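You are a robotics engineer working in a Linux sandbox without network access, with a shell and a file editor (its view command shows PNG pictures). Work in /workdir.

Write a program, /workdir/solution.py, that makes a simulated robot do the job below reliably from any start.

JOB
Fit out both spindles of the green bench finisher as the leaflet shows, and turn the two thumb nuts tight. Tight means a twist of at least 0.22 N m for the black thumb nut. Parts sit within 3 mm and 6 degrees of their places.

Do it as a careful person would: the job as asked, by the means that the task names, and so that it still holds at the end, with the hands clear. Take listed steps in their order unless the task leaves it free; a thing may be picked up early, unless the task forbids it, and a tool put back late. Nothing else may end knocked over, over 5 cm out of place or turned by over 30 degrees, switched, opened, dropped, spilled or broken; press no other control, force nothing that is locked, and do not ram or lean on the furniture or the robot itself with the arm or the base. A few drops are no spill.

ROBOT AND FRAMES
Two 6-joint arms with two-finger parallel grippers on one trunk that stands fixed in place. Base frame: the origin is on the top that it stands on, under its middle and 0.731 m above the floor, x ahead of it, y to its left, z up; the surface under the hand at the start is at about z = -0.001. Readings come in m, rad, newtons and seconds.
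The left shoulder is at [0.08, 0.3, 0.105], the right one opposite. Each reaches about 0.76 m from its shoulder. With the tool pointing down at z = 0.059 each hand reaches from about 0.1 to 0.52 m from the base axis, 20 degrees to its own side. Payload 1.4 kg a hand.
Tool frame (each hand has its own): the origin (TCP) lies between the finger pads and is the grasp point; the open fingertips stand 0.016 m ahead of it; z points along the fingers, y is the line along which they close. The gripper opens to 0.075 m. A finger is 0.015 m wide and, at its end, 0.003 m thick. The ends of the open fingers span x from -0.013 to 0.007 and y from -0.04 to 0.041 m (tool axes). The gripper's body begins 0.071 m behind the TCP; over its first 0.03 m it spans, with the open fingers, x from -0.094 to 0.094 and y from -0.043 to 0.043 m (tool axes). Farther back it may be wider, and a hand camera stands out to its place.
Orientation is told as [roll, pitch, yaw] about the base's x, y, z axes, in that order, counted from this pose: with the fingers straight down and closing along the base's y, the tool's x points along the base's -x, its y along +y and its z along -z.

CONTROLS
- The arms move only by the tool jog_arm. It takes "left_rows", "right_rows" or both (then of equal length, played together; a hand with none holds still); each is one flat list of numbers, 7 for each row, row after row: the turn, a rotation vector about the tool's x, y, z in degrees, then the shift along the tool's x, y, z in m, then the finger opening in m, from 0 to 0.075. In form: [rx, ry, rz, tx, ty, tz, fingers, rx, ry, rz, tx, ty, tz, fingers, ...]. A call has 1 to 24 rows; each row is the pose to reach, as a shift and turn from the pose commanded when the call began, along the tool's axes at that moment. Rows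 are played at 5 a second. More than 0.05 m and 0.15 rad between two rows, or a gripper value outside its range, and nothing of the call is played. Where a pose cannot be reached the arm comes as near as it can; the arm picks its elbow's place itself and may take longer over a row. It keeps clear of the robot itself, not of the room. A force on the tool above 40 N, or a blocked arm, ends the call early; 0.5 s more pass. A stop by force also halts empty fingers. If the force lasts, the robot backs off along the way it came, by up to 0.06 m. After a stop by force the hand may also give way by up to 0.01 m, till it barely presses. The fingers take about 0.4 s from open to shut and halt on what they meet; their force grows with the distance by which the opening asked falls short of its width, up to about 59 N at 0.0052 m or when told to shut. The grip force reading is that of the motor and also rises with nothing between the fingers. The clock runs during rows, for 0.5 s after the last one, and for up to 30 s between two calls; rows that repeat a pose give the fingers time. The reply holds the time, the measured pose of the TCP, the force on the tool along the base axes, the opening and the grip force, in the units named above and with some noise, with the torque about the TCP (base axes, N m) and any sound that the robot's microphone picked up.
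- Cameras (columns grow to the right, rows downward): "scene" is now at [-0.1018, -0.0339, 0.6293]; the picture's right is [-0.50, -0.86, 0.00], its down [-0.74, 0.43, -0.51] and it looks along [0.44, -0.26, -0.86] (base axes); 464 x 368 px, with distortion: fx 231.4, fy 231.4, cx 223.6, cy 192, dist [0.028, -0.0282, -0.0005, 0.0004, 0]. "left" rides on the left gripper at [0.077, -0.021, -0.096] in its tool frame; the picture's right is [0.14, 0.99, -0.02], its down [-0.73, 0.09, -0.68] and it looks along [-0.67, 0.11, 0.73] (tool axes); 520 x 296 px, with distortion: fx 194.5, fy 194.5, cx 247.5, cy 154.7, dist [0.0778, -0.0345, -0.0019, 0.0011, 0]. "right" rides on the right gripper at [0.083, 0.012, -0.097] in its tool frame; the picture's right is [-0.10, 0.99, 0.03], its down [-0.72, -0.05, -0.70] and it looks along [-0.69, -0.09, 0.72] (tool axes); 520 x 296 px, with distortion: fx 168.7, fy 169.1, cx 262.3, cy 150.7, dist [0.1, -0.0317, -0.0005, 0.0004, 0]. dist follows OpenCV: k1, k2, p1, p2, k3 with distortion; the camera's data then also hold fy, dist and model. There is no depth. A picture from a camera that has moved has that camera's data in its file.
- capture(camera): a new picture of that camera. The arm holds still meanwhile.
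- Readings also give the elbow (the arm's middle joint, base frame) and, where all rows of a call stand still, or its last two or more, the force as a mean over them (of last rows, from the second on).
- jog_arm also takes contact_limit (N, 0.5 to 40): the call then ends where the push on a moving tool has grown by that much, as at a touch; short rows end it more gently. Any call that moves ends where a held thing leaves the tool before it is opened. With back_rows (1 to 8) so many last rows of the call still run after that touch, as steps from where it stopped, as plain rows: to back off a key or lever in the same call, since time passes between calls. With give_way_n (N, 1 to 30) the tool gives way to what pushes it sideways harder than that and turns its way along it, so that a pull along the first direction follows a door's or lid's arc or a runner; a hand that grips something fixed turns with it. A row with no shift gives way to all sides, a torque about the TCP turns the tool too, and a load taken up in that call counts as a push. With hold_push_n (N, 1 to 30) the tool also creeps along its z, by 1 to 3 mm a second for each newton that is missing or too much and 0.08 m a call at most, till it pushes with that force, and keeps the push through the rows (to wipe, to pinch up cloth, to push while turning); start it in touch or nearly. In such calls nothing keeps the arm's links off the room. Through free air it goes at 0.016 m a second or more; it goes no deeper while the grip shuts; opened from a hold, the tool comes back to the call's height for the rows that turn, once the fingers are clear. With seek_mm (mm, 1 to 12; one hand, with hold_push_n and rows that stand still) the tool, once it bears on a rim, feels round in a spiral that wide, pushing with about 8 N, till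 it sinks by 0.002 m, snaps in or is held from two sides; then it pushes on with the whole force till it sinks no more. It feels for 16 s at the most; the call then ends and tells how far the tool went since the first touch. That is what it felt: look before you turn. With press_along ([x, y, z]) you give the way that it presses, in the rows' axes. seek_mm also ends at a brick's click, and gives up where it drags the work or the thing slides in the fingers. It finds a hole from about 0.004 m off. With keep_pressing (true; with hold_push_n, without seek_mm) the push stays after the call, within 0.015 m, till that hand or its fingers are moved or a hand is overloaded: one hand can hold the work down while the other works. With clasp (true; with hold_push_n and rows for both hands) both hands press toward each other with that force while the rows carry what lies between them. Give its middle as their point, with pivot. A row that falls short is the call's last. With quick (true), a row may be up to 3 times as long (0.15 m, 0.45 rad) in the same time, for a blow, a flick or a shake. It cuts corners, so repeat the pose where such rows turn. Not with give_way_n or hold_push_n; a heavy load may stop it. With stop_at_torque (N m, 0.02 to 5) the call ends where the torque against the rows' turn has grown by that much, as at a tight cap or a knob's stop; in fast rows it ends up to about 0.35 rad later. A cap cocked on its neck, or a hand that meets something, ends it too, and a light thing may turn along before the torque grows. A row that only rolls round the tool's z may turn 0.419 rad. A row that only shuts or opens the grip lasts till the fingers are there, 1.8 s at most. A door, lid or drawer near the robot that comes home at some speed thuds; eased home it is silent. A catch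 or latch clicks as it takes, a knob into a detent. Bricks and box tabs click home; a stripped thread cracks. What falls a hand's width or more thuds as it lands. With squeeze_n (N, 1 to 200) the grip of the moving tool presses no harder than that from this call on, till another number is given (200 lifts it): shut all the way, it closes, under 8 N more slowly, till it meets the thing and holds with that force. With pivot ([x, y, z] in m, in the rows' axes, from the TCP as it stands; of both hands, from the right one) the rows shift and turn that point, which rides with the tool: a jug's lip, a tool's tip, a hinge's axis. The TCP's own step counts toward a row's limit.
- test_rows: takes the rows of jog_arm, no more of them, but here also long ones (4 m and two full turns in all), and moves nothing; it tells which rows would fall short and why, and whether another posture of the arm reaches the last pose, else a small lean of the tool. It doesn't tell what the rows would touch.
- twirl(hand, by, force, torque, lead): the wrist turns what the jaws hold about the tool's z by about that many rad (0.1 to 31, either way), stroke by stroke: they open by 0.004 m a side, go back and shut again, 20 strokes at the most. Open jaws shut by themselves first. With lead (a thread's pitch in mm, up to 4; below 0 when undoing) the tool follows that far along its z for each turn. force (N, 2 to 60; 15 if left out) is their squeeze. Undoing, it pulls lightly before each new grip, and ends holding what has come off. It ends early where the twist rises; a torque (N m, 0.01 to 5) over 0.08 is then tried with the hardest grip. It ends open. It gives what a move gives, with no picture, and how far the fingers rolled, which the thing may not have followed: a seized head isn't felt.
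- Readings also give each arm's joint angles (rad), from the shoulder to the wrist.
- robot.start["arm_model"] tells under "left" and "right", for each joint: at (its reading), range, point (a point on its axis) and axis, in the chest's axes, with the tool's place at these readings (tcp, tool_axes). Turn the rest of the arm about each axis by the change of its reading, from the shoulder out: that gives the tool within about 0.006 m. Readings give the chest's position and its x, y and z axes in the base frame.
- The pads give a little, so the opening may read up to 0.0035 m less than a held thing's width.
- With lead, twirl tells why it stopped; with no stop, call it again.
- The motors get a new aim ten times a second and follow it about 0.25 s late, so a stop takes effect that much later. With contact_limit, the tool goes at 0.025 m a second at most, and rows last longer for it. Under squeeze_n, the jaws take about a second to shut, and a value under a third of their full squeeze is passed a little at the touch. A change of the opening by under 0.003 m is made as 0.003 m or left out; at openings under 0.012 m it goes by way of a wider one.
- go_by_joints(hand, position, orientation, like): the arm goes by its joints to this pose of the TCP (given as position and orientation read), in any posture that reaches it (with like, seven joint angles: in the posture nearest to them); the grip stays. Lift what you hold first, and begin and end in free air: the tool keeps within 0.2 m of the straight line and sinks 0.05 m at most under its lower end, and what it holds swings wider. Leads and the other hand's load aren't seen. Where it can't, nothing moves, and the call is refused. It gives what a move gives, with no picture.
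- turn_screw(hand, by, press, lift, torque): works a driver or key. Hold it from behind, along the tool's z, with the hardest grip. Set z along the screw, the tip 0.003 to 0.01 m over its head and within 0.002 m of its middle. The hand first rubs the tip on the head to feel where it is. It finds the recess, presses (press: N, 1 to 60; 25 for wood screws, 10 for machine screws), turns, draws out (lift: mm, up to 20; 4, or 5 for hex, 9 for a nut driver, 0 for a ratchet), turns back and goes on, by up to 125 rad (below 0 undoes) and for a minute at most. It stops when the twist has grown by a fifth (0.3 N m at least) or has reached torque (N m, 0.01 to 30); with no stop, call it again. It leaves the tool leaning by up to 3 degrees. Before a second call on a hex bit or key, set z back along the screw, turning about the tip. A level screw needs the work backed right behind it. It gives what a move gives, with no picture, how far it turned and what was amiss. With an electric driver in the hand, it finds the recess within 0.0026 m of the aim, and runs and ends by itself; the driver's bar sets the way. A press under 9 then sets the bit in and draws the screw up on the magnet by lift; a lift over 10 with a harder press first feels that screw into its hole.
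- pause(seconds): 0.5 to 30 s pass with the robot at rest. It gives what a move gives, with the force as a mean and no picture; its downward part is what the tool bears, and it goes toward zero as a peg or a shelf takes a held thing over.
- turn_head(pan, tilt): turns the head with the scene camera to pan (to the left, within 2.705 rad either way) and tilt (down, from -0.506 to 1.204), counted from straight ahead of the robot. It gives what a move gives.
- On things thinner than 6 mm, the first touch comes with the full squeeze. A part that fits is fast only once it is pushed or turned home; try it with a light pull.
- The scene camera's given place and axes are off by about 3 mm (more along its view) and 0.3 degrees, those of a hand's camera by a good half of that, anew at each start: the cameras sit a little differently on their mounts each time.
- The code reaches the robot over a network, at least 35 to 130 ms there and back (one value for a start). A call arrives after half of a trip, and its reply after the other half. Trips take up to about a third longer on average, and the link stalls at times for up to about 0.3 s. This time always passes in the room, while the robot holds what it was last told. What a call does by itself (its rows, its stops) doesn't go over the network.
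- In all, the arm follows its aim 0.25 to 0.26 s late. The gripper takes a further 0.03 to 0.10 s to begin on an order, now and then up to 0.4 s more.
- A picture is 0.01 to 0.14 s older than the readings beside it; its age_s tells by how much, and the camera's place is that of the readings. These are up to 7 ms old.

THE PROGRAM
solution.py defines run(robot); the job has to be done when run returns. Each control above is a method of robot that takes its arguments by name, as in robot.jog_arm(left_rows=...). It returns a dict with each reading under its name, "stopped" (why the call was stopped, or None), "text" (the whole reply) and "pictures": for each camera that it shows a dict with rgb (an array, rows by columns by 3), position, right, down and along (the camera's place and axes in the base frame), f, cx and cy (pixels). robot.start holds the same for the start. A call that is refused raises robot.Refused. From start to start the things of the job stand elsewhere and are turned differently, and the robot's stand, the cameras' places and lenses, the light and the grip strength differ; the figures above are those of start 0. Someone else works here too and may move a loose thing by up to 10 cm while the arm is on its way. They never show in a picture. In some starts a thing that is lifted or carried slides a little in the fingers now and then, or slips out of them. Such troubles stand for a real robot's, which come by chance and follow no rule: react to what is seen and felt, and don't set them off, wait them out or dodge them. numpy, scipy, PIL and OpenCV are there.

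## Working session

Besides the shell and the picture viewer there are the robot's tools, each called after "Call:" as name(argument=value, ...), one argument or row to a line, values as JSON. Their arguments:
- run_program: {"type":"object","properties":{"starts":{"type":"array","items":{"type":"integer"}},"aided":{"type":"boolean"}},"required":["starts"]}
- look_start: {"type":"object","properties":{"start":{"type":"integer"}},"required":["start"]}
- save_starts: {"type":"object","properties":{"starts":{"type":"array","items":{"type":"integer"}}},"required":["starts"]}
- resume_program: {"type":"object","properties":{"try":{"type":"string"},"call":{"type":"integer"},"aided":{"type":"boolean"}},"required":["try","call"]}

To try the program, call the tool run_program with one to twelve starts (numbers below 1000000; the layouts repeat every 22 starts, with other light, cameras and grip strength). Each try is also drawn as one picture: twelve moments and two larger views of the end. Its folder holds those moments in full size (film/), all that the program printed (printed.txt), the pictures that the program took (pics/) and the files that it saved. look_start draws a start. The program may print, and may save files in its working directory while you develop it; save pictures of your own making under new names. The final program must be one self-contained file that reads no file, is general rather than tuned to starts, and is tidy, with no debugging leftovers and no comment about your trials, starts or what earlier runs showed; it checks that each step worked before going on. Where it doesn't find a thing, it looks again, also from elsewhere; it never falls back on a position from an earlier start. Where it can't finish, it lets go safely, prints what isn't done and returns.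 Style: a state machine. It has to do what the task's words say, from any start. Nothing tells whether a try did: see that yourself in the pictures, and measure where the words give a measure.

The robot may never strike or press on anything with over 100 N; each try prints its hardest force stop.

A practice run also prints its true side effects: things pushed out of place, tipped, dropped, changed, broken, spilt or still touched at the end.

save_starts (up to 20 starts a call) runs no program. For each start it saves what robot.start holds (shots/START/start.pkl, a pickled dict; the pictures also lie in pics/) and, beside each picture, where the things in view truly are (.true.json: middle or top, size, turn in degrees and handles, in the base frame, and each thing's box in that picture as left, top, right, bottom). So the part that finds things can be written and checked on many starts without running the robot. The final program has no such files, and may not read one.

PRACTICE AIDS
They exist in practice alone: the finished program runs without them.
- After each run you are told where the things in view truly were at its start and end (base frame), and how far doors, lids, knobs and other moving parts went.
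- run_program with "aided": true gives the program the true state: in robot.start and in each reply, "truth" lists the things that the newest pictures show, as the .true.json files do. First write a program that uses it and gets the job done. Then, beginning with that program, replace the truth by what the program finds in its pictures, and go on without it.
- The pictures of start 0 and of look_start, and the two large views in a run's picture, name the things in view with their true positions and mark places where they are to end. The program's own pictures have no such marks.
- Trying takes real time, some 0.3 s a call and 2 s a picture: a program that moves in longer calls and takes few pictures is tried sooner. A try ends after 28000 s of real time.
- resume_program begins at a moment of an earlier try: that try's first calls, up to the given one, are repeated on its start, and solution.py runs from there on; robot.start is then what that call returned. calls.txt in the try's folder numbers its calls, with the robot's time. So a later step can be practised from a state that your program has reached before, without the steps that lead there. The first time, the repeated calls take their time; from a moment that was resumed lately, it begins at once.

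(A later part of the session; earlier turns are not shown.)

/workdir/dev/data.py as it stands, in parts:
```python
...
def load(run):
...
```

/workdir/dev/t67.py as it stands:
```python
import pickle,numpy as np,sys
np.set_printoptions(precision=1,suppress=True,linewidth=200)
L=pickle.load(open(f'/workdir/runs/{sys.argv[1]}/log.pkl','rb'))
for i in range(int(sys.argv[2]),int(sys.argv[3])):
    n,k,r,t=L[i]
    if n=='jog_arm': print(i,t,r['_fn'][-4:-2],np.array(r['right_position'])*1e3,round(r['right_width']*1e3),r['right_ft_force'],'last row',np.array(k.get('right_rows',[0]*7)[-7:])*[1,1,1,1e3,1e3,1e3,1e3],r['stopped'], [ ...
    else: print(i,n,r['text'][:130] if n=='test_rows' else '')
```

Call:
run_program(
  starts=[5001,5002,5003,5004,5005,5006,5007,5008,5009,5010,5011],
)

```text
start 5001: the program ran to its end; ended at 1448 s after 789 calls; force stops 0; side effects: none; picture: runs/043_start5001/film.png
truly, at the start (base frame, m): steel flange middle [0.499, -0.017, -0.002], turned -78.0 degrees; red sanding drum middle [0.208, -0.323, 0.008], turned 136.0 degrees; blue spacer middle [0.332, 0.067, 0.0], turned -54.0 degrees; yellow sanding drum middle [0.439, 0.074, 0.006], turned -14.0 degrees; blue spacer middle [0.103, -0.1, 0.0], turned 2.0 degrees; brass burnishing disc middle [0.487, -0.164, 0.001], turned 152.0 degrees; steel flange middle [0.147, -0.534, -0.002], turned -130.0 degrees; steel flange middle [0.251, 0.077, -0.002], turned 52.0 degrees; black round brush middle [0.358, -0.032, 0.01], turned -127.0 degrees; white felt mop middle [0.307, -0.158, 0.003], turned 162.0 degrees; blue spacer middle [0.409, -0.424, 0.0], turned -43.0 degrees; brown round brush middle [0.288, -0.387, 0.01], turned 67.0 degrees; steel flange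 middle [0.461, -0.419, -0.002], turned 48.0 degrees; black thumb nut middle [0.272, -0.107, 0.002], turned -173.0 degrees; black thumb nut middle [0.462, -0.258, 0.002], turned -165.0 degrees; pink buckle strap middle [0.462, 0.272, 0.025], turned 1.0 degrees
truly, at the end (base frame, m): steel flange middle [0.386, -0.172, 0.159], turned -85.0 degrees; red sanding drum middle [0.387, -0.173, 0.071], turned -146.0 degrees; yellow sanding drum middle [0.387, -0.173, 0.113], turned -150.0 degrees; blue spacer middle [0.386, -0.173, 0.093], turned 100.0 degrees; brass burnishing disc middle [0.386, -0.173, 0.147], turned -168.0 degrees; black round brush middle [0.388, -0.306, 0.073], turned -167.0 degrees; white felt mop middle [0.389, -0.306, 0.099], turned 154.0 degrees; blue spacer middle [0.387, -0.172, 0.133], turned -103.0 degrees; brown round brush middle [0.388, -0.306, 0.139], turned 84.0 degrees; steel flange middle [0.388, -0.306, 0.16], turned 58.0 degrees; black thumb nut middle [0.387, -0.173, 0.172], turned -43.0 degrees; black thumb nut middle [0.388, -0.306, 0.173], turned -124.0 degrees; right black outsole middle [0.288, 0.382, 0.011], turned 6.0 degrees; right cork midsole middle [0.302, 0.262, 0.0], turned 1.0 degrees; pink heel cup middle [0.456, 0.357, 0.02], turned 1.0 degrees; pink buckle strap middle [0.462, 0.272, 0.025], turned 1.0 degrees
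left; 0; None; !78 pick: flange is not in the fingers

start 5002: the program ran to its end; ended at 1567 s after 831 calls; force stops 0; side effects: none; picture: runs/043_start5002/film.png
truly, at the start (base frame, m): steel flange middle [0.302, 0.059, 0.004], turned -124.0 degrees; red sanding drum middle [0.164, -0.286, 0.014], turned 82.0 degrees; yellow sanding drum middle [0.338, 0.142, 0.012], turned -8.0 degrees; blue spacer middle [0.256, 0.051, 0.006], turned 125.0 degrees; brass burnishing disc middle [0.462, 0.035, 0.007], turned -27.0 degrees; steel flange middle [0.564, 0.15, 0.004], turned 141.0 degrees; steel flange middle [0.274, -0.141, 0.004], turned 152.0 degrees; black round brush middle [0.146, -0.123, 0.016], turned -167.0 degrees; white felt mop middle [0.123, 0.159, 0.009], turned -40.0 degrees; blue spacer middle [0.211, -0.364, 0.006], turned 162.0 degrees; brown round brush middle [0.389, -0.348, 0.016], turned 59.0 degrees; steel flange middle [0.247, 0.153, 0.004], turned -70.0 degrees; black thumb nut middle [0.453, -0.072, 0.008], turned -71.0 degrees; black thumb nut middle [0.473, -0.436, 0.008], turned -167.0 degrees; pink flower strap middle [0.475, 0.289, 0.023], turned -2.0 degrees; pink buckle strap middle [0.478, 0.376, 0.029], turned -2.0 degrees
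truly, at the end (base frame, m): red sanding drum middle [0.383, -0.064, 0.078], turned -84.0 degrees; blue spacer middle [0.384, -0.064, 0.14], turned -89.0 degrees; yellow sanding drum middle [0.383, -0.064, 0.12], turned -141.0 degrees; blue spacer middle [0.383, -0.064, 0.1], turned 95.0 degrees; brass burnishing disc middle [0.383, -0.064, 0.154], turned -11.0 degrees; steel flange middle [0.379, -0.199, 0.167], turned -62.0 degrees; steel flange middle [0.383, -0.063, 0.058], turned -148.0 degrees; black round brush middle [0.378, -0.199, 0.08], turned -104.0 degrees; white felt mop middle [0.378, -0.198, 0.106], turned 122.0 degrees; blue spacer middle [0.379, -0.198, 0.122], turned 68.0 degrees; brown round brush middle [0.379, -0.198, 0.146], turned 80.0 degrees; steel flange middle [0.383, -0.064, 0.166], turned 138.0 degrees; black thumb nut middle [0.383, -0.064, 0.18], turned -122.0 degrees; black thumb nut middle [0.379, -0.198, 0.18], turned 100.0 degrees; right cork midsole middle [0.318, 0.374, 0.005], turned -2.0 degrees; right cream footbed middle [0.326, 0.228, 0.004], turned -5.0 degrees
left; 0; None

start 5003: the program ran to its end; ended at 1518 s after 872 calls; force stops 0; side effects: none; picture: runs/043_start5003/film.png
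truly, at the start (base frame, m): steel flange middle [0.189, -0.186, 0.003], turned -1.0 degrees; red sanding drum middle [0.243, -0.114, 0.013], turned -77.0 degrees; blue spacer middle [0.493, -0.282, 0.005], turned -164.0 degrees; yellow sanding drum middle [0.164, -0.049, 0.011], turned -152.0 degrees; blue spacer middle [0.486, -0.478, 0.005], turned 72.0 degrees; brass burnishing disc middle [0.48, -0.13, 0.006], turned -95.0 degrees; steel flange middle [0.204, -0.456, 0.003], turned -111.0 degrees; steel flange middle [0.254, -0.18, 0.003], turned -151.0 degrees; black round brush middle [0.304, -0.536, 0.015], turned -70.0 degrees; white felt mop middle [0.613, -0.611, 0.008], turned 81.0 degrees; blue spacer middle [0.113, -0.458, 0.005], turned -124.0 degrees; brown round brush middle [0.278, -0.324, 0.015], turned -46.0 degrees; steel flange middle [0.562, -0.042, 0.003], turned -143.0 degrees; black thumb nut middle [0.424, -0.15, 0.007], turned -101.0 degrees; black thumb nut middle [0.461, -0.027, 0.007], turned 109.0 degrees; pink heel cup middle [0.472, 0.266, 0.024], turned 1.0 degrees
truly, at the end (base frame, m): red sanding drum middle [0.403, -0.262, 0.076], turned -82.0 degrees; blue spacer middle [0.406, -0.396, 0.12], turned 169.0 degrees; yellow sanding drum middle [0.403, -0.262, 0.118], turned 19.0 degrees; blue spacer middle [0.404, -0.262, 0.137], turned -41.0 degrees; brass burnishing disc middle [0.404, -0.262, 0.152], turned -76.0 degrees; steel flange middle [0.404, -0.262, 0.164], turned 174.0 degrees; black round brush middle [0.405, -0.395, 0.078], turned -40.0 degrees; white felt mop middle [0.405, -0.395, 0.104], turned 51.0 degrees; blue spacer middle [0.403, -0.262, 0.098], turned -9.0 degrees; brown round brush middle [0.405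, -0.395, 0.143], turned -47.0 degrees; steel flange middle [0.405, -0.395, 0.165], turned 106.0 degrees; black thumb nut middle [0.405, -0.395, 0.177], turned -64.0 degrees; black thumb nut middle [0.404, -0.262, 0.177], turned 42.0 degrees; right black outsole middle [0.275, 0.278, 0.017], turned -18.0 degrees; right cork midsole middle [0.318, 0.173, 0.005], turned 1.0 degrees; pink heel cup middle [0.472, 0.266, 0.024], turned 1.0 degrees
left; 0; None; !706 pick: thumb nut does not lie where it seemed to

start 5004: the program ran to its end; ended at 1491 s after 870 calls; force stops 0; side effects: none; picture: runs/043_start5004/film.png
truly, at the start (base frame, m): steel flange middle [0.504, -0.36, -0.001], turned 178.0 degrees; red sanding drum middle [0.451, 0.004, 0.01], turned 140.0 degrees; blue spacer middle [0.212, -0.513, 0.002], turned -62.0 degrees; yellow sanding drum middle [0.484, -0.471, 0.008], turned 152.0 degrees; blue spacer middle [0.068, -0.155, 0.002], turned 113.0 degrees; brass burnishing disc middle [0.147, -0.359, 0.002], turned -21.0 degrees; steel flange middle [0.294, -0.187, -0.001], turned 31.0 degrees; steel flange middle [0.255, -0.142, -0.001], turned -15.0 degrees; black round brush middle [0.295, -0.367, 0.012], turned 106.0 degrees; white felt mop middle [0.305, -0.26, 0.004], turned 73.0 degrees; blue spacer middle [0.247, 0.028, 0.002], turned -132.0 degrees; brown round brush middle [0.362, -0.491, 0.012], turned -52.0 degrees; black thumb nut middle [0.634, -0.549, 0.003], turned 108.0 degrees; black thumb nut middle [0.432, -0.11, 0.003], turned 45.0 degrees; pink heel cup middle [0.432, 0.323, 0.019], turned 5.0 degrees; pink buckle strap middle [0.444, 0.243, 0.024], turned 5.0 degrees
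truly, at the end (base frame, m): red sanding drum middle [0.402, -0.203, 0.076], turned 10.0 degrees; blue spacer middle [0.402, -0.203, 0.098], turned 1.0 degrees; yellow sanding drum middle [0.401, -0.203, 0.119], turned 159.0 degrees; blue spacer middle [0.402, -0.203, 0.14], turned -162.0 degrees; brass burnishing disc middle [0.401, -0.202, 0.155], turned -179.0 degrees; steel flange middle [0.401, -0.203, 0.168], turned 124.0 degrees; black round brush middle [0.414, -0.342, 0.078], turned 124.0 degrees; white felt mop middle [0.414, -0.342, 0.105], turned 65.0 degrees; blue spacer middle [0.414, -0.342, 0.122], turned 160.0 degrees; brown round brush middle [0.414, -0.342, 0.146], turned -28.0 degrees; steel flange middle [0.414, -0.342, 0.169], turned 34.0 degrees; black thumb nut middle [0.414, -0.342, 0.182], turned 18.0 degrees; black thumb nut middle [0.402, -0.203, 0.181], turned -15.0 degrees; right black outsole middle [0.283, 0.332, 0.013], turned 23.0 degrees; right cork midsole middle [0.31, 0.232, 0.0], turned -2.0 degrees; pink heel cup middle [0.432, 0.323, 0.019], turned 5.0 degrees
left; 0; None; !444 pick: right arm was short of its aim

start 5005: the program ran to its end; ended at 1832 s after 1027 calls; force stops 0; side effects: none; picture: runs/043_start5005/film.png
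truly, at the start (base frame, m): steel flange middle [0.351, -0.124, -0.005], turned -136.0 degrees; red sanding drum middle [0.477, -0.285, 0.006], turned 145.0 degrees; blue spacer middle [0.584, -0.031, -0.002], turned 143.0 degrees; yellow sanding drum middle [0.159, -0.05, 0.004], turned 70.0 degrees; blue spacer middle [0.115, -0.497, -0.002], turned 122.0 degrees; brass burnishing disc middle [0.176, -0.323, -0.002], turned 161.0 degrees; steel flange middle [0.509, 0.008, -0.005], turned -1.0 degrees; black round brush middle [0.237, -0.261, 0.008], turned 21.0 degrees; white felt mop middle [0.465, -0.09, 0.0], turned 49.0 degrees; blue spacer middle [0.315, -0.033, -0.002], turned 87.0 degrees; brown round brush middle [0.368, -0.514, 0.008], turned 151.0 degrees; steel flange middle [0.476, -0.388, -0.005], turned -154.0 degrees; black thumb nut middle [0.372, -0.053, -0.001], turned -2.0 degrees; black thumb nut middle [0.45, -0.562, -0.001], turned 45.0 degrees; pink heel cup middle [0.439, 0.315, 0.015], turned 3.0 degrees; pink buckle strap middle [0.448, 0.235, 0.02], turned 3.0 degrees
truly, at the end (base frame, m): steel flange middle [0.387, -0.207, 0.164], turned -81.0 degrees; red sanding drum middle [0.387, -0.208, 0.072], turned -178.0 degrees; blue spacer middle [0.387, -0.207, 0.136], turned 170.0 degrees; yellow sanding drum middle [0.388, -0.208, 0.116], turned 106.0 degrees; brass burnishing disc middle [0.387, -0.208, 0.151], turned -1.0 degrees; steel flange middle [0.393, -0.347, 0.165], turned -47.0 degrees; black round brush middle [0.394, -0.348, 0.074], turned -12.0 degrees; white felt mop middle [0.394, -0.347, 0.101], turned 145.0 degrees; blue spacer middle [0.387, -0.208, 0.095], turned 63.0 degrees; brown round brush middle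 [0.394, -0.348, 0.143], turned 178.0 degrees; black thumb nut middle [0.394, -0.347, 0.179], turned -168.0 degrees; black thumb nut middle [0.388, -0.208, 0.178], turned 140.0 degrees; right black outsole middle [0.284, 0.319, 0.009], turned 3.0 degrees; right cork midsole middle [0.272, 0.225, -0.003], turned -3.0 degrees; pink heel cup middle [0.439, 0.315, 0.015], turned 3.0 degrees; pink buckle strap middle [0.448, 0.235, 0.02], turned 3.0 degrees
left; 0; None; !156 carry: right arm was stopped in row 5 (right hand): the held thing left t; !177 pick: right arm was short of its aim; !182 pick: right arm was stopped in row 2 (right hand): the arm was blocked (; !224 pick: red drum is not free for the fingers; !869 thread: thumb nut's knob is under its collar

start 5006: the program ran to its end; ended at 1652 s after 870 calls; force stops 0; side effects: none; picture: runs/043_start5006/film.png
truly, at the start (base frame, m): steel flange middle [0.557, 0.162, -0.002], turned 156.0 degrees; red sanding drum middle [0.196, -0.332, 0.01], turned -97.0 degrees; blue spacer middle [0.451, -0.198, 0.001], turned 143.0 degrees; yellow sanding drum middle [0.217, -0.063, 0.008], turned 85.0 degrees; blue spacer middle [0.231, 0.069, 0.001], turned -157.0 degrees; brass burnishing disc middle [0.431, 0.165, 0.002], turned -34.0 degrees; steel flange middle [0.587, 0.086, -0.002], turned 129.0 degrees; steel flange middle [0.414, -0.341, -0.002], turned -101.0 degrees; black round brush middle [0.491, -0.482, 0.012], turned 169.0 degrees; white felt mop middle [0.393, 0.012, 0.004], turned -161.0 degrees; blue spacer middle [0.265, -0.337, 0.001], turned 58.0 degrees; brown round brush middle [0.254, -0.194, 0.012], turned -133.0 degrees; steel flange middle [0.096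, -0.137, -0.002], turned -78.0 degrees; black thumb nut middle [0.297, 0.174, 0.003], turned -57.0 degrees; black thumb nut middle [0.28, -0.448, 0.003], turned -1.0 degrees; pink buckle strap middle [0.499, 0.325, 0.025], turned -6.0 degrees
truly, at the end (base frame, m): steel flange middle [0.375, -0.101, 0.177], turned 112.0 degrees; red sanding drum middle [0.375, -0.101, 0.08], turned 89.0 degrees; blue spacer middle [0.376, -0.101, 0.148], turned 90.0 degrees; yellow sanding drum middle [0.376, -0.1, 0.126], turned 57.0 degrees; blue spacer middle [0.376, -0.101, 0.104], turned 172.0 degrees; brass burnishing disc middle [0.375, -0.101, 0.164], turned -55.0 degrees; steel flange middle [0.361, -0.248, 0.178], turned 92.0 degrees; steel flange middle [0.361, -0.248, 0.058], turned 151.0 degrees; black round brush middle [0.361, -0.248, 0.082], turned 160.0 degrees; white felt mop middle [0.36, -0.248, 0.11], turned -153.0 degrees; blue spacer middle [0.36, -0.248, 0.128], turned -18.0 degrees; brown round brush middle [0.36, -0.247, 0.154], turned -163.0 degrees; steel flange middle [0.376, -0.1, 0.058], turned 89.0 degrees; black thumb nut middle [0.361, -0.248, 0.192], turned 77.0 degrees; black thumb nut middle [0.375, -0.101, 0.191], turned -135.0 degrees; right cork midsole middle [0.339, 0.334, 0.0], turned -6.0 degrees
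left; 0; None; !602 thread: thumb nut's knob is under its collar

start 5007: the program ran to its end; ended at 1537 s after 898 calls; force stops 0; side effects: none; picture: runs/043_start5007/film.png
truly, at the start (base frame, m): steel flange middle [0.231, -0.089, -0.003], turned -75.0 degrees; red sanding drum middle [0.277, -0.244, 0.009], turned 131.0 degrees; yellow sanding drum middle [0.127, -0.004, 0.007], turned 142.0 degrees; blue spacer middle [0.25, -0.035, 0.0], turned -59.0 degrees; brass burnishing disc middle [0.375, -0.034, 0.0], turned 179.0 degrees; steel flange middle [0.246, -0.461, -0.003], turned -171.0 degrees; steel flange middle [0.24, -0.172, -0.003], turned -138.0 degrees; black round brush middle [0.16, -0.389, 0.011], turned 180.0 degrees; white felt mop middle [0.131, -0.073, 0.002], turned 71.0 degrees; blue spacer middle [0.429, -0.084, 0.0], turned 21.0 degrees; brown round brush middle [0.344, -0.559, 0.011], turned -101.0 degrees; steel flange middle [0.173, -0.599, -0.003], turned 23.0 degrees; black thumb nut middle [0.286, -0.377, 0.001], turned -143.0 degrees; black thumb nut middle [0.429, -0.525, 0.001], turned -51.0 degrees; pink heel cup middle [0.462, 0.292, 0.019], turned 0.0 degrees; pink buckle strap middle [0.468, 0.205, 0.024], turned 0.0 degrees
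truly, at the end (base frame, m): red sanding drum middle [0.387, -0.23, 0.08], turned 131.0 degrees; blue spacer middle [0.387, -0.23, 0.105], turned 85.0 degrees; yellow sanding drum middle [0.387, -0.23, 0.127], turned 76.0 degrees; blue spacer middle [0.387, -0.381, 0.13], turned -153.0 degrees; brass burnishing disc middle [0.387, -0.23, 0.166], turned 146.0 degrees; steel flange middle [0.387, -0.23, 0.18], turned -155.0 degrees; black round brush middle [0.387, -0.382, 0.082], turned -13.0 degrees; white felt mop middle [0.387, -0.382, 0.112], turned -13.0 degrees; blue spacer middle [0.387, -0.23, 0.15], turned -4.0 degrees; brown round brush middle [0.387, -0.381, 0.157], turned -67.0 degrees; steel flange middle [0.387, -0.381, 0.181], turned -162.0 degrees; black thumb nut middle [0.387, -0.23, 0.195], turned 166.0 degrees; black thumb nut middle [0.387, -0.381, 0.196], turned -132.0 degrees; right black outsole middle [0.308, 0.295, 0.011], turned 0.0 degrees; right cork midsole middle [0.308, 0.197, -0.002], turned 0.0 degrees; pink heel cup middle [0.462, 0.292, 0.019], turned 0.0 degrees
left; 0; None

start 5008: the program ran to its end; ended at 1681 s after 935 calls; force stops 0; side effects: none; picture: runs/043_start5008/film.png
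truly, at the start (base frame, m): steel flange middle [0.21, -0.23, -0.001], turned -122.0 degrees; red sanding drum middle [0.532, 0.022, 0.011], turned -143.0 degrees; blue spacer middle [0.396, -0.568, 0.002], turned -67.0 degrees; yellow sanding drum middle [0.151, -0.029, 0.009], turned 25.0 degrees; blue spacer middle [0.135, -0.235, 0.002], turned -111.0 degrees; brass burnishing disc middle [0.04, -0.439, 0.002], turned -38.0 degrees; steel flange middle [0.385, -0.076, -0.001], turned 61.0 degrees; steel flange middle [0.29, -0.47, -0.001], turned 18.0 degrees; black round brush middle [0.205, -0.418, 0.013], turned 157.0 degrees; white felt mop middle [0.278, -0.231, 0.005], turned 134.0 degrees; blue spacer middle [0.209, -0.098, 0.002], turned -129.0 degrees; brown round brush middle [0.387, -0.453, 0.013], turned -150.0 degrees; steel flange middle [0.31, -0.556, -0.001], turned -1.0 degrees; black thumb nut middle [0.33, -0.005, 0.004], turned 37.0 degrees; black thumb nut middle [0.582, -0.519, 0.004], turned 99.0 degrees; pink buckle strap middle [0.437, 0.248, 0.023], turned 2.0 degrees
truly, at the end (base frame, m): steel flange middle [0.381, -0.339, 0.059], turned -11.0 degrees; red sanding drum middle [0.375, -0.19, 0.081], turned -49.0 degrees; blue spacer middle [0.375, -0.19, 0.15], turned 24.0 degrees; yellow sanding drum middle [0.375, -0.191, 0.127], turned -170.0 degrees; blue spacer middle [0.381, -0.339, 0.13], turned 122.0 degrees; brass burnishing disc middle [0.374, -0.19, 0.165], turned 155.0 degrees; steel flange middle [0.375, -0.19, 0.059], turned 81.0 degrees; steel flange middle [0.381, -0.339, 0.18], turned 50.0 degrees; black round brush middle [0.38, -0.339, 0.083], turned 159.0 degrees; white felt mop middle [0.38, -0.339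, 0.112], turned -150.0 degrees; blue spacer middle [0.375, -0.191, 0.105], turned -169.0 degrees; brown round brush middle [0.381, -0.339, 0.156], turned -131.0 degrees; steel flange middle [0.374, -0.191, 0.179], turned 112.0 degrees; black thumb nut middle [0.374, -0.19, 0.193], turned -74.0 degrees; black thumb nut middle [0.38, -0.339, 0.194], turned -41.0 degrees; right black outsole middle [0.295, 0.347, 0.012], turned 2.0 degrees
left; 0; None; !554 thread: thumb nut's knob is under its collar

start 5009: the program ran to its end; ended at 1513 s after 783 calls; force stops 0; side effects: none; picture: runs/043_start5009/film.png
truly, at the start (base frame, m): steel flange middle [0.469, -0.33, 0.001], turned 170.0 degrees; red sanding drum middle [0.116, -0.03, 0.012], turned 170.0 degrees; blue spacer middle [0.228, -0.132, 0.003], turned 46.0 degrees; yellow sanding drum middle [0.609, 0.191, 0.01], turned 111.0 degrees; brass burnishing disc middle [0.499, -0.273, 0.004], turned 58.0 degrees; steel flange middle [0.349, 0.015, 0.001], turned 118.0 degrees; steel flange middle [0.303, -0.113, 0.001], turned -115.0 degrees; black round brush middle [0.34, -0.371, 0.014], turned -110.0 degrees; white felt mop middle [0.269, 0.088, 0.006], turned 72.0 degrees; blue spacer middle [0.199, -0.027, 0.003], turned 5.0 degrees; brown round brush middle [0.281, -0.241, 0.014], turned -108.0 degrees; steel flange middle [0.445, 0.058, 0.001], turned -97.0 degrees; black thumb nut middle [0.144, -0.233, 0.005], turned -114.0 degrees; black thumb nut middle [0.501, -0.165, 0.005], turned -157.0 degrees; right cream footbed middle [0.344, 0.265, 0.001], turned -2.0 degrees; pink flower strap middle [0.504, 0.274, 0.021], turned -2.0 degrees
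truly, at the end (base frame, m): steel flange middle [0.405, -0.212, 0.17], turned 74.0 degrees; red sanding drum middle [0.41, -0.073, 0.077], turned -35.0 degrees; blue spacer middle [0.41, -0.073, 0.1], turned 21.0 degrees; yellow sanding drum middle [0.41, -0.072, 0.121], turned 63.0 degrees; blue spacer middle [0.405, -0.212, 0.123], turned 72.0 degrees; brass burnishing disc middle [0.41, -0.073, 0.157], turned -22.0 degrees; steel flange middle [0.41, -0.072, 0.169], turned 146.0 degrees; black round brush middle [0.405, -0.212, 0.079], turned 16.0 degrees; white felt mop middle [0.405, -0.212, 0.106], turned 27.0 degrees; blue spacer middle [0.41, -0.072, 0.142], turned 37.0 degrees; brown round brush middle [0.405, -0.212, 0.148], turned 159.0 degrees; steel flange middle [0.41, -0.073, 0.057], turned -90.0 degrees; black thumb nut middle [0.41, -0.073, 0.183], turned -145.0 degrees; black thumb nut middle [0.405, -0.212, 0.184], turned -102.0 degrees; right cork midsole middle [0.336, 0.363, 0.003], turned -2.0 degrees; right cream footbed middle [0.344, 0.265, 0.001], turned -2.0 degrees
left; 0; None

start 5010: the program ran to its end; ended at 976 s after 603 calls; force stops 0; side effects: fn iron05 on the floor; picture: runs/043_start5010/film.png
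truly, at the start (base frame, m): steel flange middle [0.369, -0.509, 0.004], turned 29.0 degrees; red sanding drum middle [0.219, -0.07, 0.014], turned -35.0 degrees; blue spacer middle [0.103, -0.014, 0.006], turned -36.0 degrees; yellow sanding drum middle [0.112, 0.089, 0.013], turned 89.0 degrees; blue spacer middle [0.205, -0.145, 0.006], turned 7.0 degrees; brass burnishing disc middle [0.166, -0.305, 0.007], turned 105.0 degrees; steel flange middle [0.402, 0.04, 0.004], turned -40.0 degrees; steel flange middle [0.096, -0.157, 0.004], turned -135.0 degrees; black round brush middle [0.157, -0.454, 0.016], turned 10.0 degrees; white felt mop middle [0.319, 0.028, 0.009], turned 32.0 degrees; blue spacer middle [0.041, -0.072, 0.006], turned -18.0 degrees; brown round brush middle [0.3, -0.397, 0.016], turned -97.0 degrees; steel flange middle [0.069, -0.454, 0.004], turned -118.0 degrees; black thumb nut middle [0.255, 0.015, 0.008], turned -40.0 degrees; black thumb nut middle [0.23, -0.316, 0.008], turned 90.0 degrees; pink buckle strap middle [0.405, 0.29, 0.03], turned 1.0 degrees
truly, at the end (base frame, m): steel flange middle [0.369, -0.509, 0.004], turned 29.0 degrees; red sanding drum middle [0.332, -0.153, 0.079], turned -1.0 degrees; yellow sanding drum middle [0.332, -0.153, 0.121], turned -65.0 degrees; blue spacer middle [0.332, -0.152, 0.101], turned 0.0 degrees; brass burnishing disc middle [0.597, 0.953, -0.711], turned -108.0 degrees; steel flange middle [0.402, 0.04, 0.004], turned -40.0 degrees; black round brush middle [0.334, -0.288, 0.081], turned 85.0 degrees; white felt mop middle [0.334, -0.289, 0.107], turned 0.0 degrees; blue spacer middle [0.331, -0.152, 0.141], turned 92.0 degrees; brown round brush middle [0.335, -0.289, 0.148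], turned -175.0 degrees; steel flange middle [0.334, -0.289, 0.059], turned -86.0 degrees; black thumb nut middle [0.255, 0.015, 0.008], turned -40.0 degrees; black thumb nut middle [0.23, -0.316, 0.008], turned 90.0 degrees; right black outsole middle [0.267, 0.392, 0.016], turned 24.0 degrees; right cork midsole middle [0.222, 0.278, 0.006], turned -4.0 degrees; pink heel cup middle [0.398, 0.373, 0.025], turned 1.0 degrees
left; 5; None; !180 pick: right arm was stopped in row 7 (right hand): the held thing left t; !396 pick: right arm was short of its aim; !477 carry: right arm was stopped in row 24 (right hand): the held thing left

start 5011: the program ran to its end; ended at 1639 s after 905 calls; force stops 0; side effects: none; picture: runs/043_start5011/film.png
truly, at the start (base frame, m): steel flange middle [0.139, -0.509, -0.002], turned 178.0 degrees; red sanding drum middle [0.274, -0.092, 0.009], turned 62.0 degrees; blue spacer middle [0.591, -0.053, 0.0], turned 148.0 degrees; yellow sanding drum middle [0.173, -0.087, 0.007], turned 180.0 degrees; blue spacer middle [0.467, -0.231, 0.0], turned 158.0 degrees; brass burnishing disc middle [0.184, -0.247, 0.001], turned -145.0 degrees; steel flange middle [0.423, -0.074, -0.002], turned -172.0 degrees; black round brush middle [0.281, -0.269, 0.011], turned -164.0 degrees; white felt mop middle [0.155, -0.625, 0.003], turned -76.0 degrees; blue spacer middle [0.176, -0.359, 0.0], turned -103.0 degrees; brown round brush middle [0.313, -0.562, 0.011], turned -129.0 degrees; steel flange middle [0.453, -0.621, -0.002], turned -28.0 degrees; black thumb nut middle [0.387, -0.147, 0.002], turned 30.0 degrees; black thumb nut middle [0.562, -0.632, 0.002], turned 60.0 degrees; pink heel cup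 middle [0.414, 0.249, 0.018], turned 5.0 degrees; pink buckle strap middle [0.427, 0.166, 0.024], turned 5.0 degrees
truly, at the end (base frame, m): red sanding drum middle [0.381, -0.276, 0.077], turned -139.0 degrees; blue spacer middle [0.381, -0.277, 0.144], turned 110.0 degrees; yellow sanding drum middle [0.382, -0.277, 0.122], turned -46.0 degrees; blue spacer middle [0.394, -0.421, 0.125], turned -43.0 degrees; brass burnishing disc middle [0.381, -0.277, 0.159], turned -107.0 degrees; steel flange middle [0.381, -0.277, 0.172], turned 45.0 degrees; steel flange middle [0.393, -0.42, 0.173], turned -89.0 degrees; black round brush middle [0.394, -0.421, 0.079], turned 151.0 degrees; white felt mop middle [0.393, -0.421, 0.107], turned -22.0 degrees; blue spacer middle [0.381, -0.277, 0.1], turned 72.0 degrees; brown round brush middle [0.393, -0.42, 0.15], turned 151.0 degrees; black thumb nut middle [0.382, -0.277, 0.186], turned -173.0 degrees; black thumb nut middle [0.393, -0.421, 0.187], turned 146.0 degrees; right black outsole middle [0.251, 0.253, 0.011], turned -1.0 degrees; pink heel cup middle [0.414, 0.249, 0.018], turned 5.0 degrees; right cork midsole middle [0.287, 0.144, -0.001], turned 7.0 degrees
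left; 0; None; !117 pick: black brush is not in the fingers; !462 pick: right arm was stopped in row 7 (right hand): the held thing left t
```

```bash
cd /workdir; t(){ python dev/t67.py "$@" | sed 's/\["right joints.*//' | cut -c1-230; }; for s in 5005 5006 5008; do grep -B3 -A6 "knob is" runs/043_start$s/out.txt | cut -c1-120; echo; done; t 043_start5010 474 480; tail -3 runs/043_start5010/out.txt; grep -n -B3 -A28 "TROUBLE 156" runs/043_start5005/out.txt | cut -c1-200; t 043_start5005 172 184;  python - <<'E'
import cv2,numpy as np,pickle,glob,re
ims=[]
for s,i in ((5005,869),(5006,602),(5008,554)):
    L=pickle.load(open(f'/workdir/runs/043_start{s}/log.pkl','rb'))
    im=L[i][2]['pictures']['right']['rgb'][...,::-1]
    im=cv2.resize(im[70:190,200:320],None,fx=3,fy=3,interpolation=cv2.INTER_CUBIC)
    im=(255*(im/255.)**.6).astype(np.uint8)
    cv2.putText(im,str((s,i)),(5,15),0,.5,(0,255,255),1);ims.append(im)
L=pickle.load(open(f'/workdir/runs/043_start5005/log.pkl','rb'))
for i,(n,k,r,t) in enumerate(L):
  if n=='capture' and (156<i<260) and 'right' in r['pictures']:
    im=r['pictures']['right']['rgb'][...,::-1]
    im=cv2.resize(im[:240,140:380],None,fx=1.5,fy=1.5,interpolation=cv2.INTER_CUBIC)
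    im=(255*(im/255.)**.7).astype(np.uint8)
    cv2.putText(im,str(i)+t,(5,15),0,.5,(0,255,255),1);ims.append(im)
while len(ims)%4: ims.append(ims[0]*0)
cv2.imwrite('/workdir/v/a.png',np.vstack([np.hstack(ims[i:i+4]) for i in range(0,len(ims),4)]))
E
```

```text
  spot 0.84 [ 0.1 -0.5 -0. ]
  grip 31.3 33.05 [-1.  -0.9 -1.8]
  load 0.62 [ 2.8 -0.   2.5] [-1.9 -4.  11.4]
TROUBLE 869 Trouble in thread: the thumb nut's knob is under its collar
@ 881 @ 887 plan thumb nut [ 412.8 -467.9] right -0.38 24.77
  spot 0.72 [ 1.3 -0.5  0. ]
  grip 31.9 33.05 [-0.7  1.1 -2.1]
  load 0.6 [2.3 0.  2. ] [ 2.2 -3.9  6.3]
   try [1.2 0.8 0. ] [1.1 0.6 0. ] [ 1.1  0.3 -3.7] 27.26 
   sideways [2.4 2.9 1.2 2.9] [-0.8 -2.5 -3.1 -2.9] 

   try [-0.5 -1.6  5.4] [-0.4 -1.4  0. ] [-1.2 -2.5  5.7] 47.2 
   try [1.5 0.2 5.6] [1.7 0.5 0. ] [6.6 1.6 5.6] 32.28 
  load 0.73 [ 9.8  1.4 -1. ] [3.3 0.4 2.7]
TROUBLE 602 Trouble in thread: the thumb nut's knob is under its collar
@ 615 @ 622 plan thumb nut [267.8 -14.3] right -0.41 24.12
  spot 0.8 [ 1.  -0.8 -0. ]
  grip 33.9 34.87 [-0.7 -0.3 -1.3]
  load 0.77 [ 2.9 -0.   2.6] [ 2.2 -0.   2.3]
   try [ 0.1 -0.4  0. ] [ 0.4 -0.8  0. ] [-0.1 -0.7 -9.3] 22.32 
   sideways [0.5 0.9 0.5 0.5] [-0.1 -0.2 -0.1 -0.4] 

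  spot 0.71 [ 0.7  0.2 -0. ]
  grip 33.4 35.19 [-0.9 -0.5 -2.3]
  load 0.71 [2.5 0.  1.4] [-0.4 -1.8  6.7]
TROUBLE 554 Trouble in thread: the thumb nut's knob is under its collar
@ 565 @ 572 plan thumb nut [ 278.9 -181.9] right -0.44 17.48
  spot 0.78 [ 0.1  0.1 -0. ]
  grip 33.6 35.2 [-1.7 -1.6 -1.4]
  load 0.76 [ 3.5 -0.   2.8] [ 1.9 -1.6  4.2]
   try [ 0.5 -0.2  0. ] [ 0.3 -0.2  0. ] [ 1.8 -1.1 -9.3] 13.63 
   sideways [0.6 1.8 1.2 1. ] [ 0.2  1.7 -0.3 -0.6] 

474 pick ['pick', 'follow'] [ 237.  -416.7   14.2] 62 [-0.5, 0.7, 2.6] last row [-0.   0.   0.  -8.2 -0.4 24.6 62. ] None 
475 pick ['drive', 'pick'] [ 236.8 -416.2   13.3] 40 [0.1, 1.8, 2.6] last row [0. 0. 0. 0. 0. 0. 0.] None 
476 pick ['back_out', 'follow'] [ 239.6 -417.6   82.7] 40 [1.2, 1.1, -3.9] last row [ -0.1  -1.7   1.9  27.8   2.8 -83.6   0. ] None 
477 carry ['travel', 'follow'] [ 335.7 -367.6  354.7] 0 [0.7, 0.1, 0.3] last row [ -37.6  -46.3   30.6   37.4  102.5 -255.2    0. ] stopped in row 24 (right hand): the held thing left the tool; the commanded pose is now the measur
478 recover ['drive', 'recover'] [ 335.7 -367.7  354.7] 0 [0.6, -1.1, 0.1] last row [0. 0. 0. 0. 0. 0. 0.] None 
479 recover ['recover', 'let_go'] [ 335.7 -367.5  354.8] 54 [-1.2, -1.5, 0.8] last row [ 0.  0.  0.  0.  0.  0. 54.] None 
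@ 594   rim? brass disc 0.13 [ 179.4 -548.2   19.5] 89.38
@ 601 Stopped, as no brass disc is to be found. Not done: the brass disc on the left spindle, the flange on the left spindle, the flange on the right spindle, the thumb nut on the left spindle, the thumb nut on the right spindle.
@ 603 16-@ 137 plan black brush [ 233.9 -258.3] right -0.41 27.35
17-  spot 0.95 [ 0.9  0.3 -0. ]
18-  grip 33.7 35.0 [1.  0.8 1.7]
19:TROUBLE 156 Trouble in carry: the right arm was stopped in row 5 (right hand): the held thing left the tool; the commanded pose is now the measured one
20-@ 161 @ 170 plan black brush [ 137.7 -231.8] right -0.41 19.93
21-  spot 0.96 [-0.3 -0.3 -0. ]
22-TROUBLE 177 Trouble in pick: the right arm was short of its aim
23-@ 180 plan black brush [ 137.1 -232.5] right -0.41 10.92
24-TROUBLE 182 Trouble in pick: the right arm was stopped in row 2 (right hand): the arm was blocked (arm near the robot's body); the commanded pose is now the measured one
25-@ 183 plan black brush [ 137.1 -232.5] right -0.41 7.92
26-  spot 0.95 [-0.3 -0.3  0. ]
27-  grip 34.0 34.97 [-2.5 -2.   1.5]
28-  load 0.76 [-2.8  0.   6.4] [-2.5 -2.6  6.6]
29-   try [0.9 1.3 0. ] [1.3 1.  0. ] [  3.1  -0.3 -10.2] 16.51 
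30-   on 0.78 0.0 [2.3 1.1 0. ]
31-@ 218 plan red drum [ 473.1 -281.2] right 0.25 16.23
32-  spot 0.45 [0.1 1.3 0. ]
33-TROUBLE 224 Trouble in pick: the red drum is not free for the fingers
34-@ 225   rim? red drum 0.0 [ 198.2 -597.8   18.3] 96.83
35-@ 231   rim? red drum 0.03 [454.6  89.4  18.2] 74.48
36-@ 236   rim? red drum 0.03 [ 323.  -272.2   18.1] 178.76
37-@ 241   rim? red drum 0.06 [461.   83.   18.1] 81.93
38-@ 248   rim? red drum 0.06 [435.  -96.2  18. ] 22.35
39-@ 255   rim? red drum 0.02 [  97. -627.   18.] 59.59
40-@ 260   rim? red drum 0.01 [388.2 248.2  18. ] 44.69
41-@ 266   rim? red drum 0.0 [341.4  16.6  18. ] 111.73
42-@ 273   rim? red drum 0.0 [ 461.4 -333.    18. ] 163.87
43-@ 278 @ 283 plan red drum [ 475.8 -333.5] right 0.25 12.49
44-  spot 0.47 [-0.5  0.7  0. ]
45-  grip 47.7 50.56 [4.  1.  1.2]
46-@ 307 plan red drum [ 255. -380.] right -0.38 21.64
47-  spot 0.82 [ 0.1 -0.5 -0. ]
172 pick ['travel', 'follow'] [ 196.6 -219.1  151.2] 74 [-0.8, 1.6, -2.4] last row [ -1.2 -30.1 112.3 -37.2   5.7 -21.3  75. ] None 
173 test_rows every row is in reach
174 pick ['travel', 'follow'] [ 144.2 -237.4   96.4] 74 [0.9, 1.1, 1.3] last row [-4.4 43.3 39.9 85.3 26.5 35.4 75. ] None 
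175 capture 
176 test_rows every row is in reach
177 pick ['pick', 'follow'] [ 143.  -236.9   97. ] 51 [1.0, 0.5, 0.8] last row [ -0.6  -2.5   1.  -28.5   3.5  44.9  48. ] None ["right hand out of reach, approached as far as the arm can: row 1 (row 1: the arm would meet the robo
178 go_by_joints 
179 test_rows every row is in reach
180 recover ['back_out', 'follow'] [ 142.4 -236.2   98.6] 48 [2.4, 0.7, -1.0] last row [-1.1  0.2 -1.1  8.   0.5 -3.5 48. ] None 
181 test_rows every row is in reach
182 pick ['travel', 'follow'] [ 141.4 -236.5   98.7] 70 [-0.6, -2.0, 0.2] last row [-8.  -1.7 19.7 -7.4  0.8  5.5 69.8] stopped in row 2 (right hand): the arm was blocked (arm near the robot's body); the commanded pose is now the 
183 go_by_joints 
```

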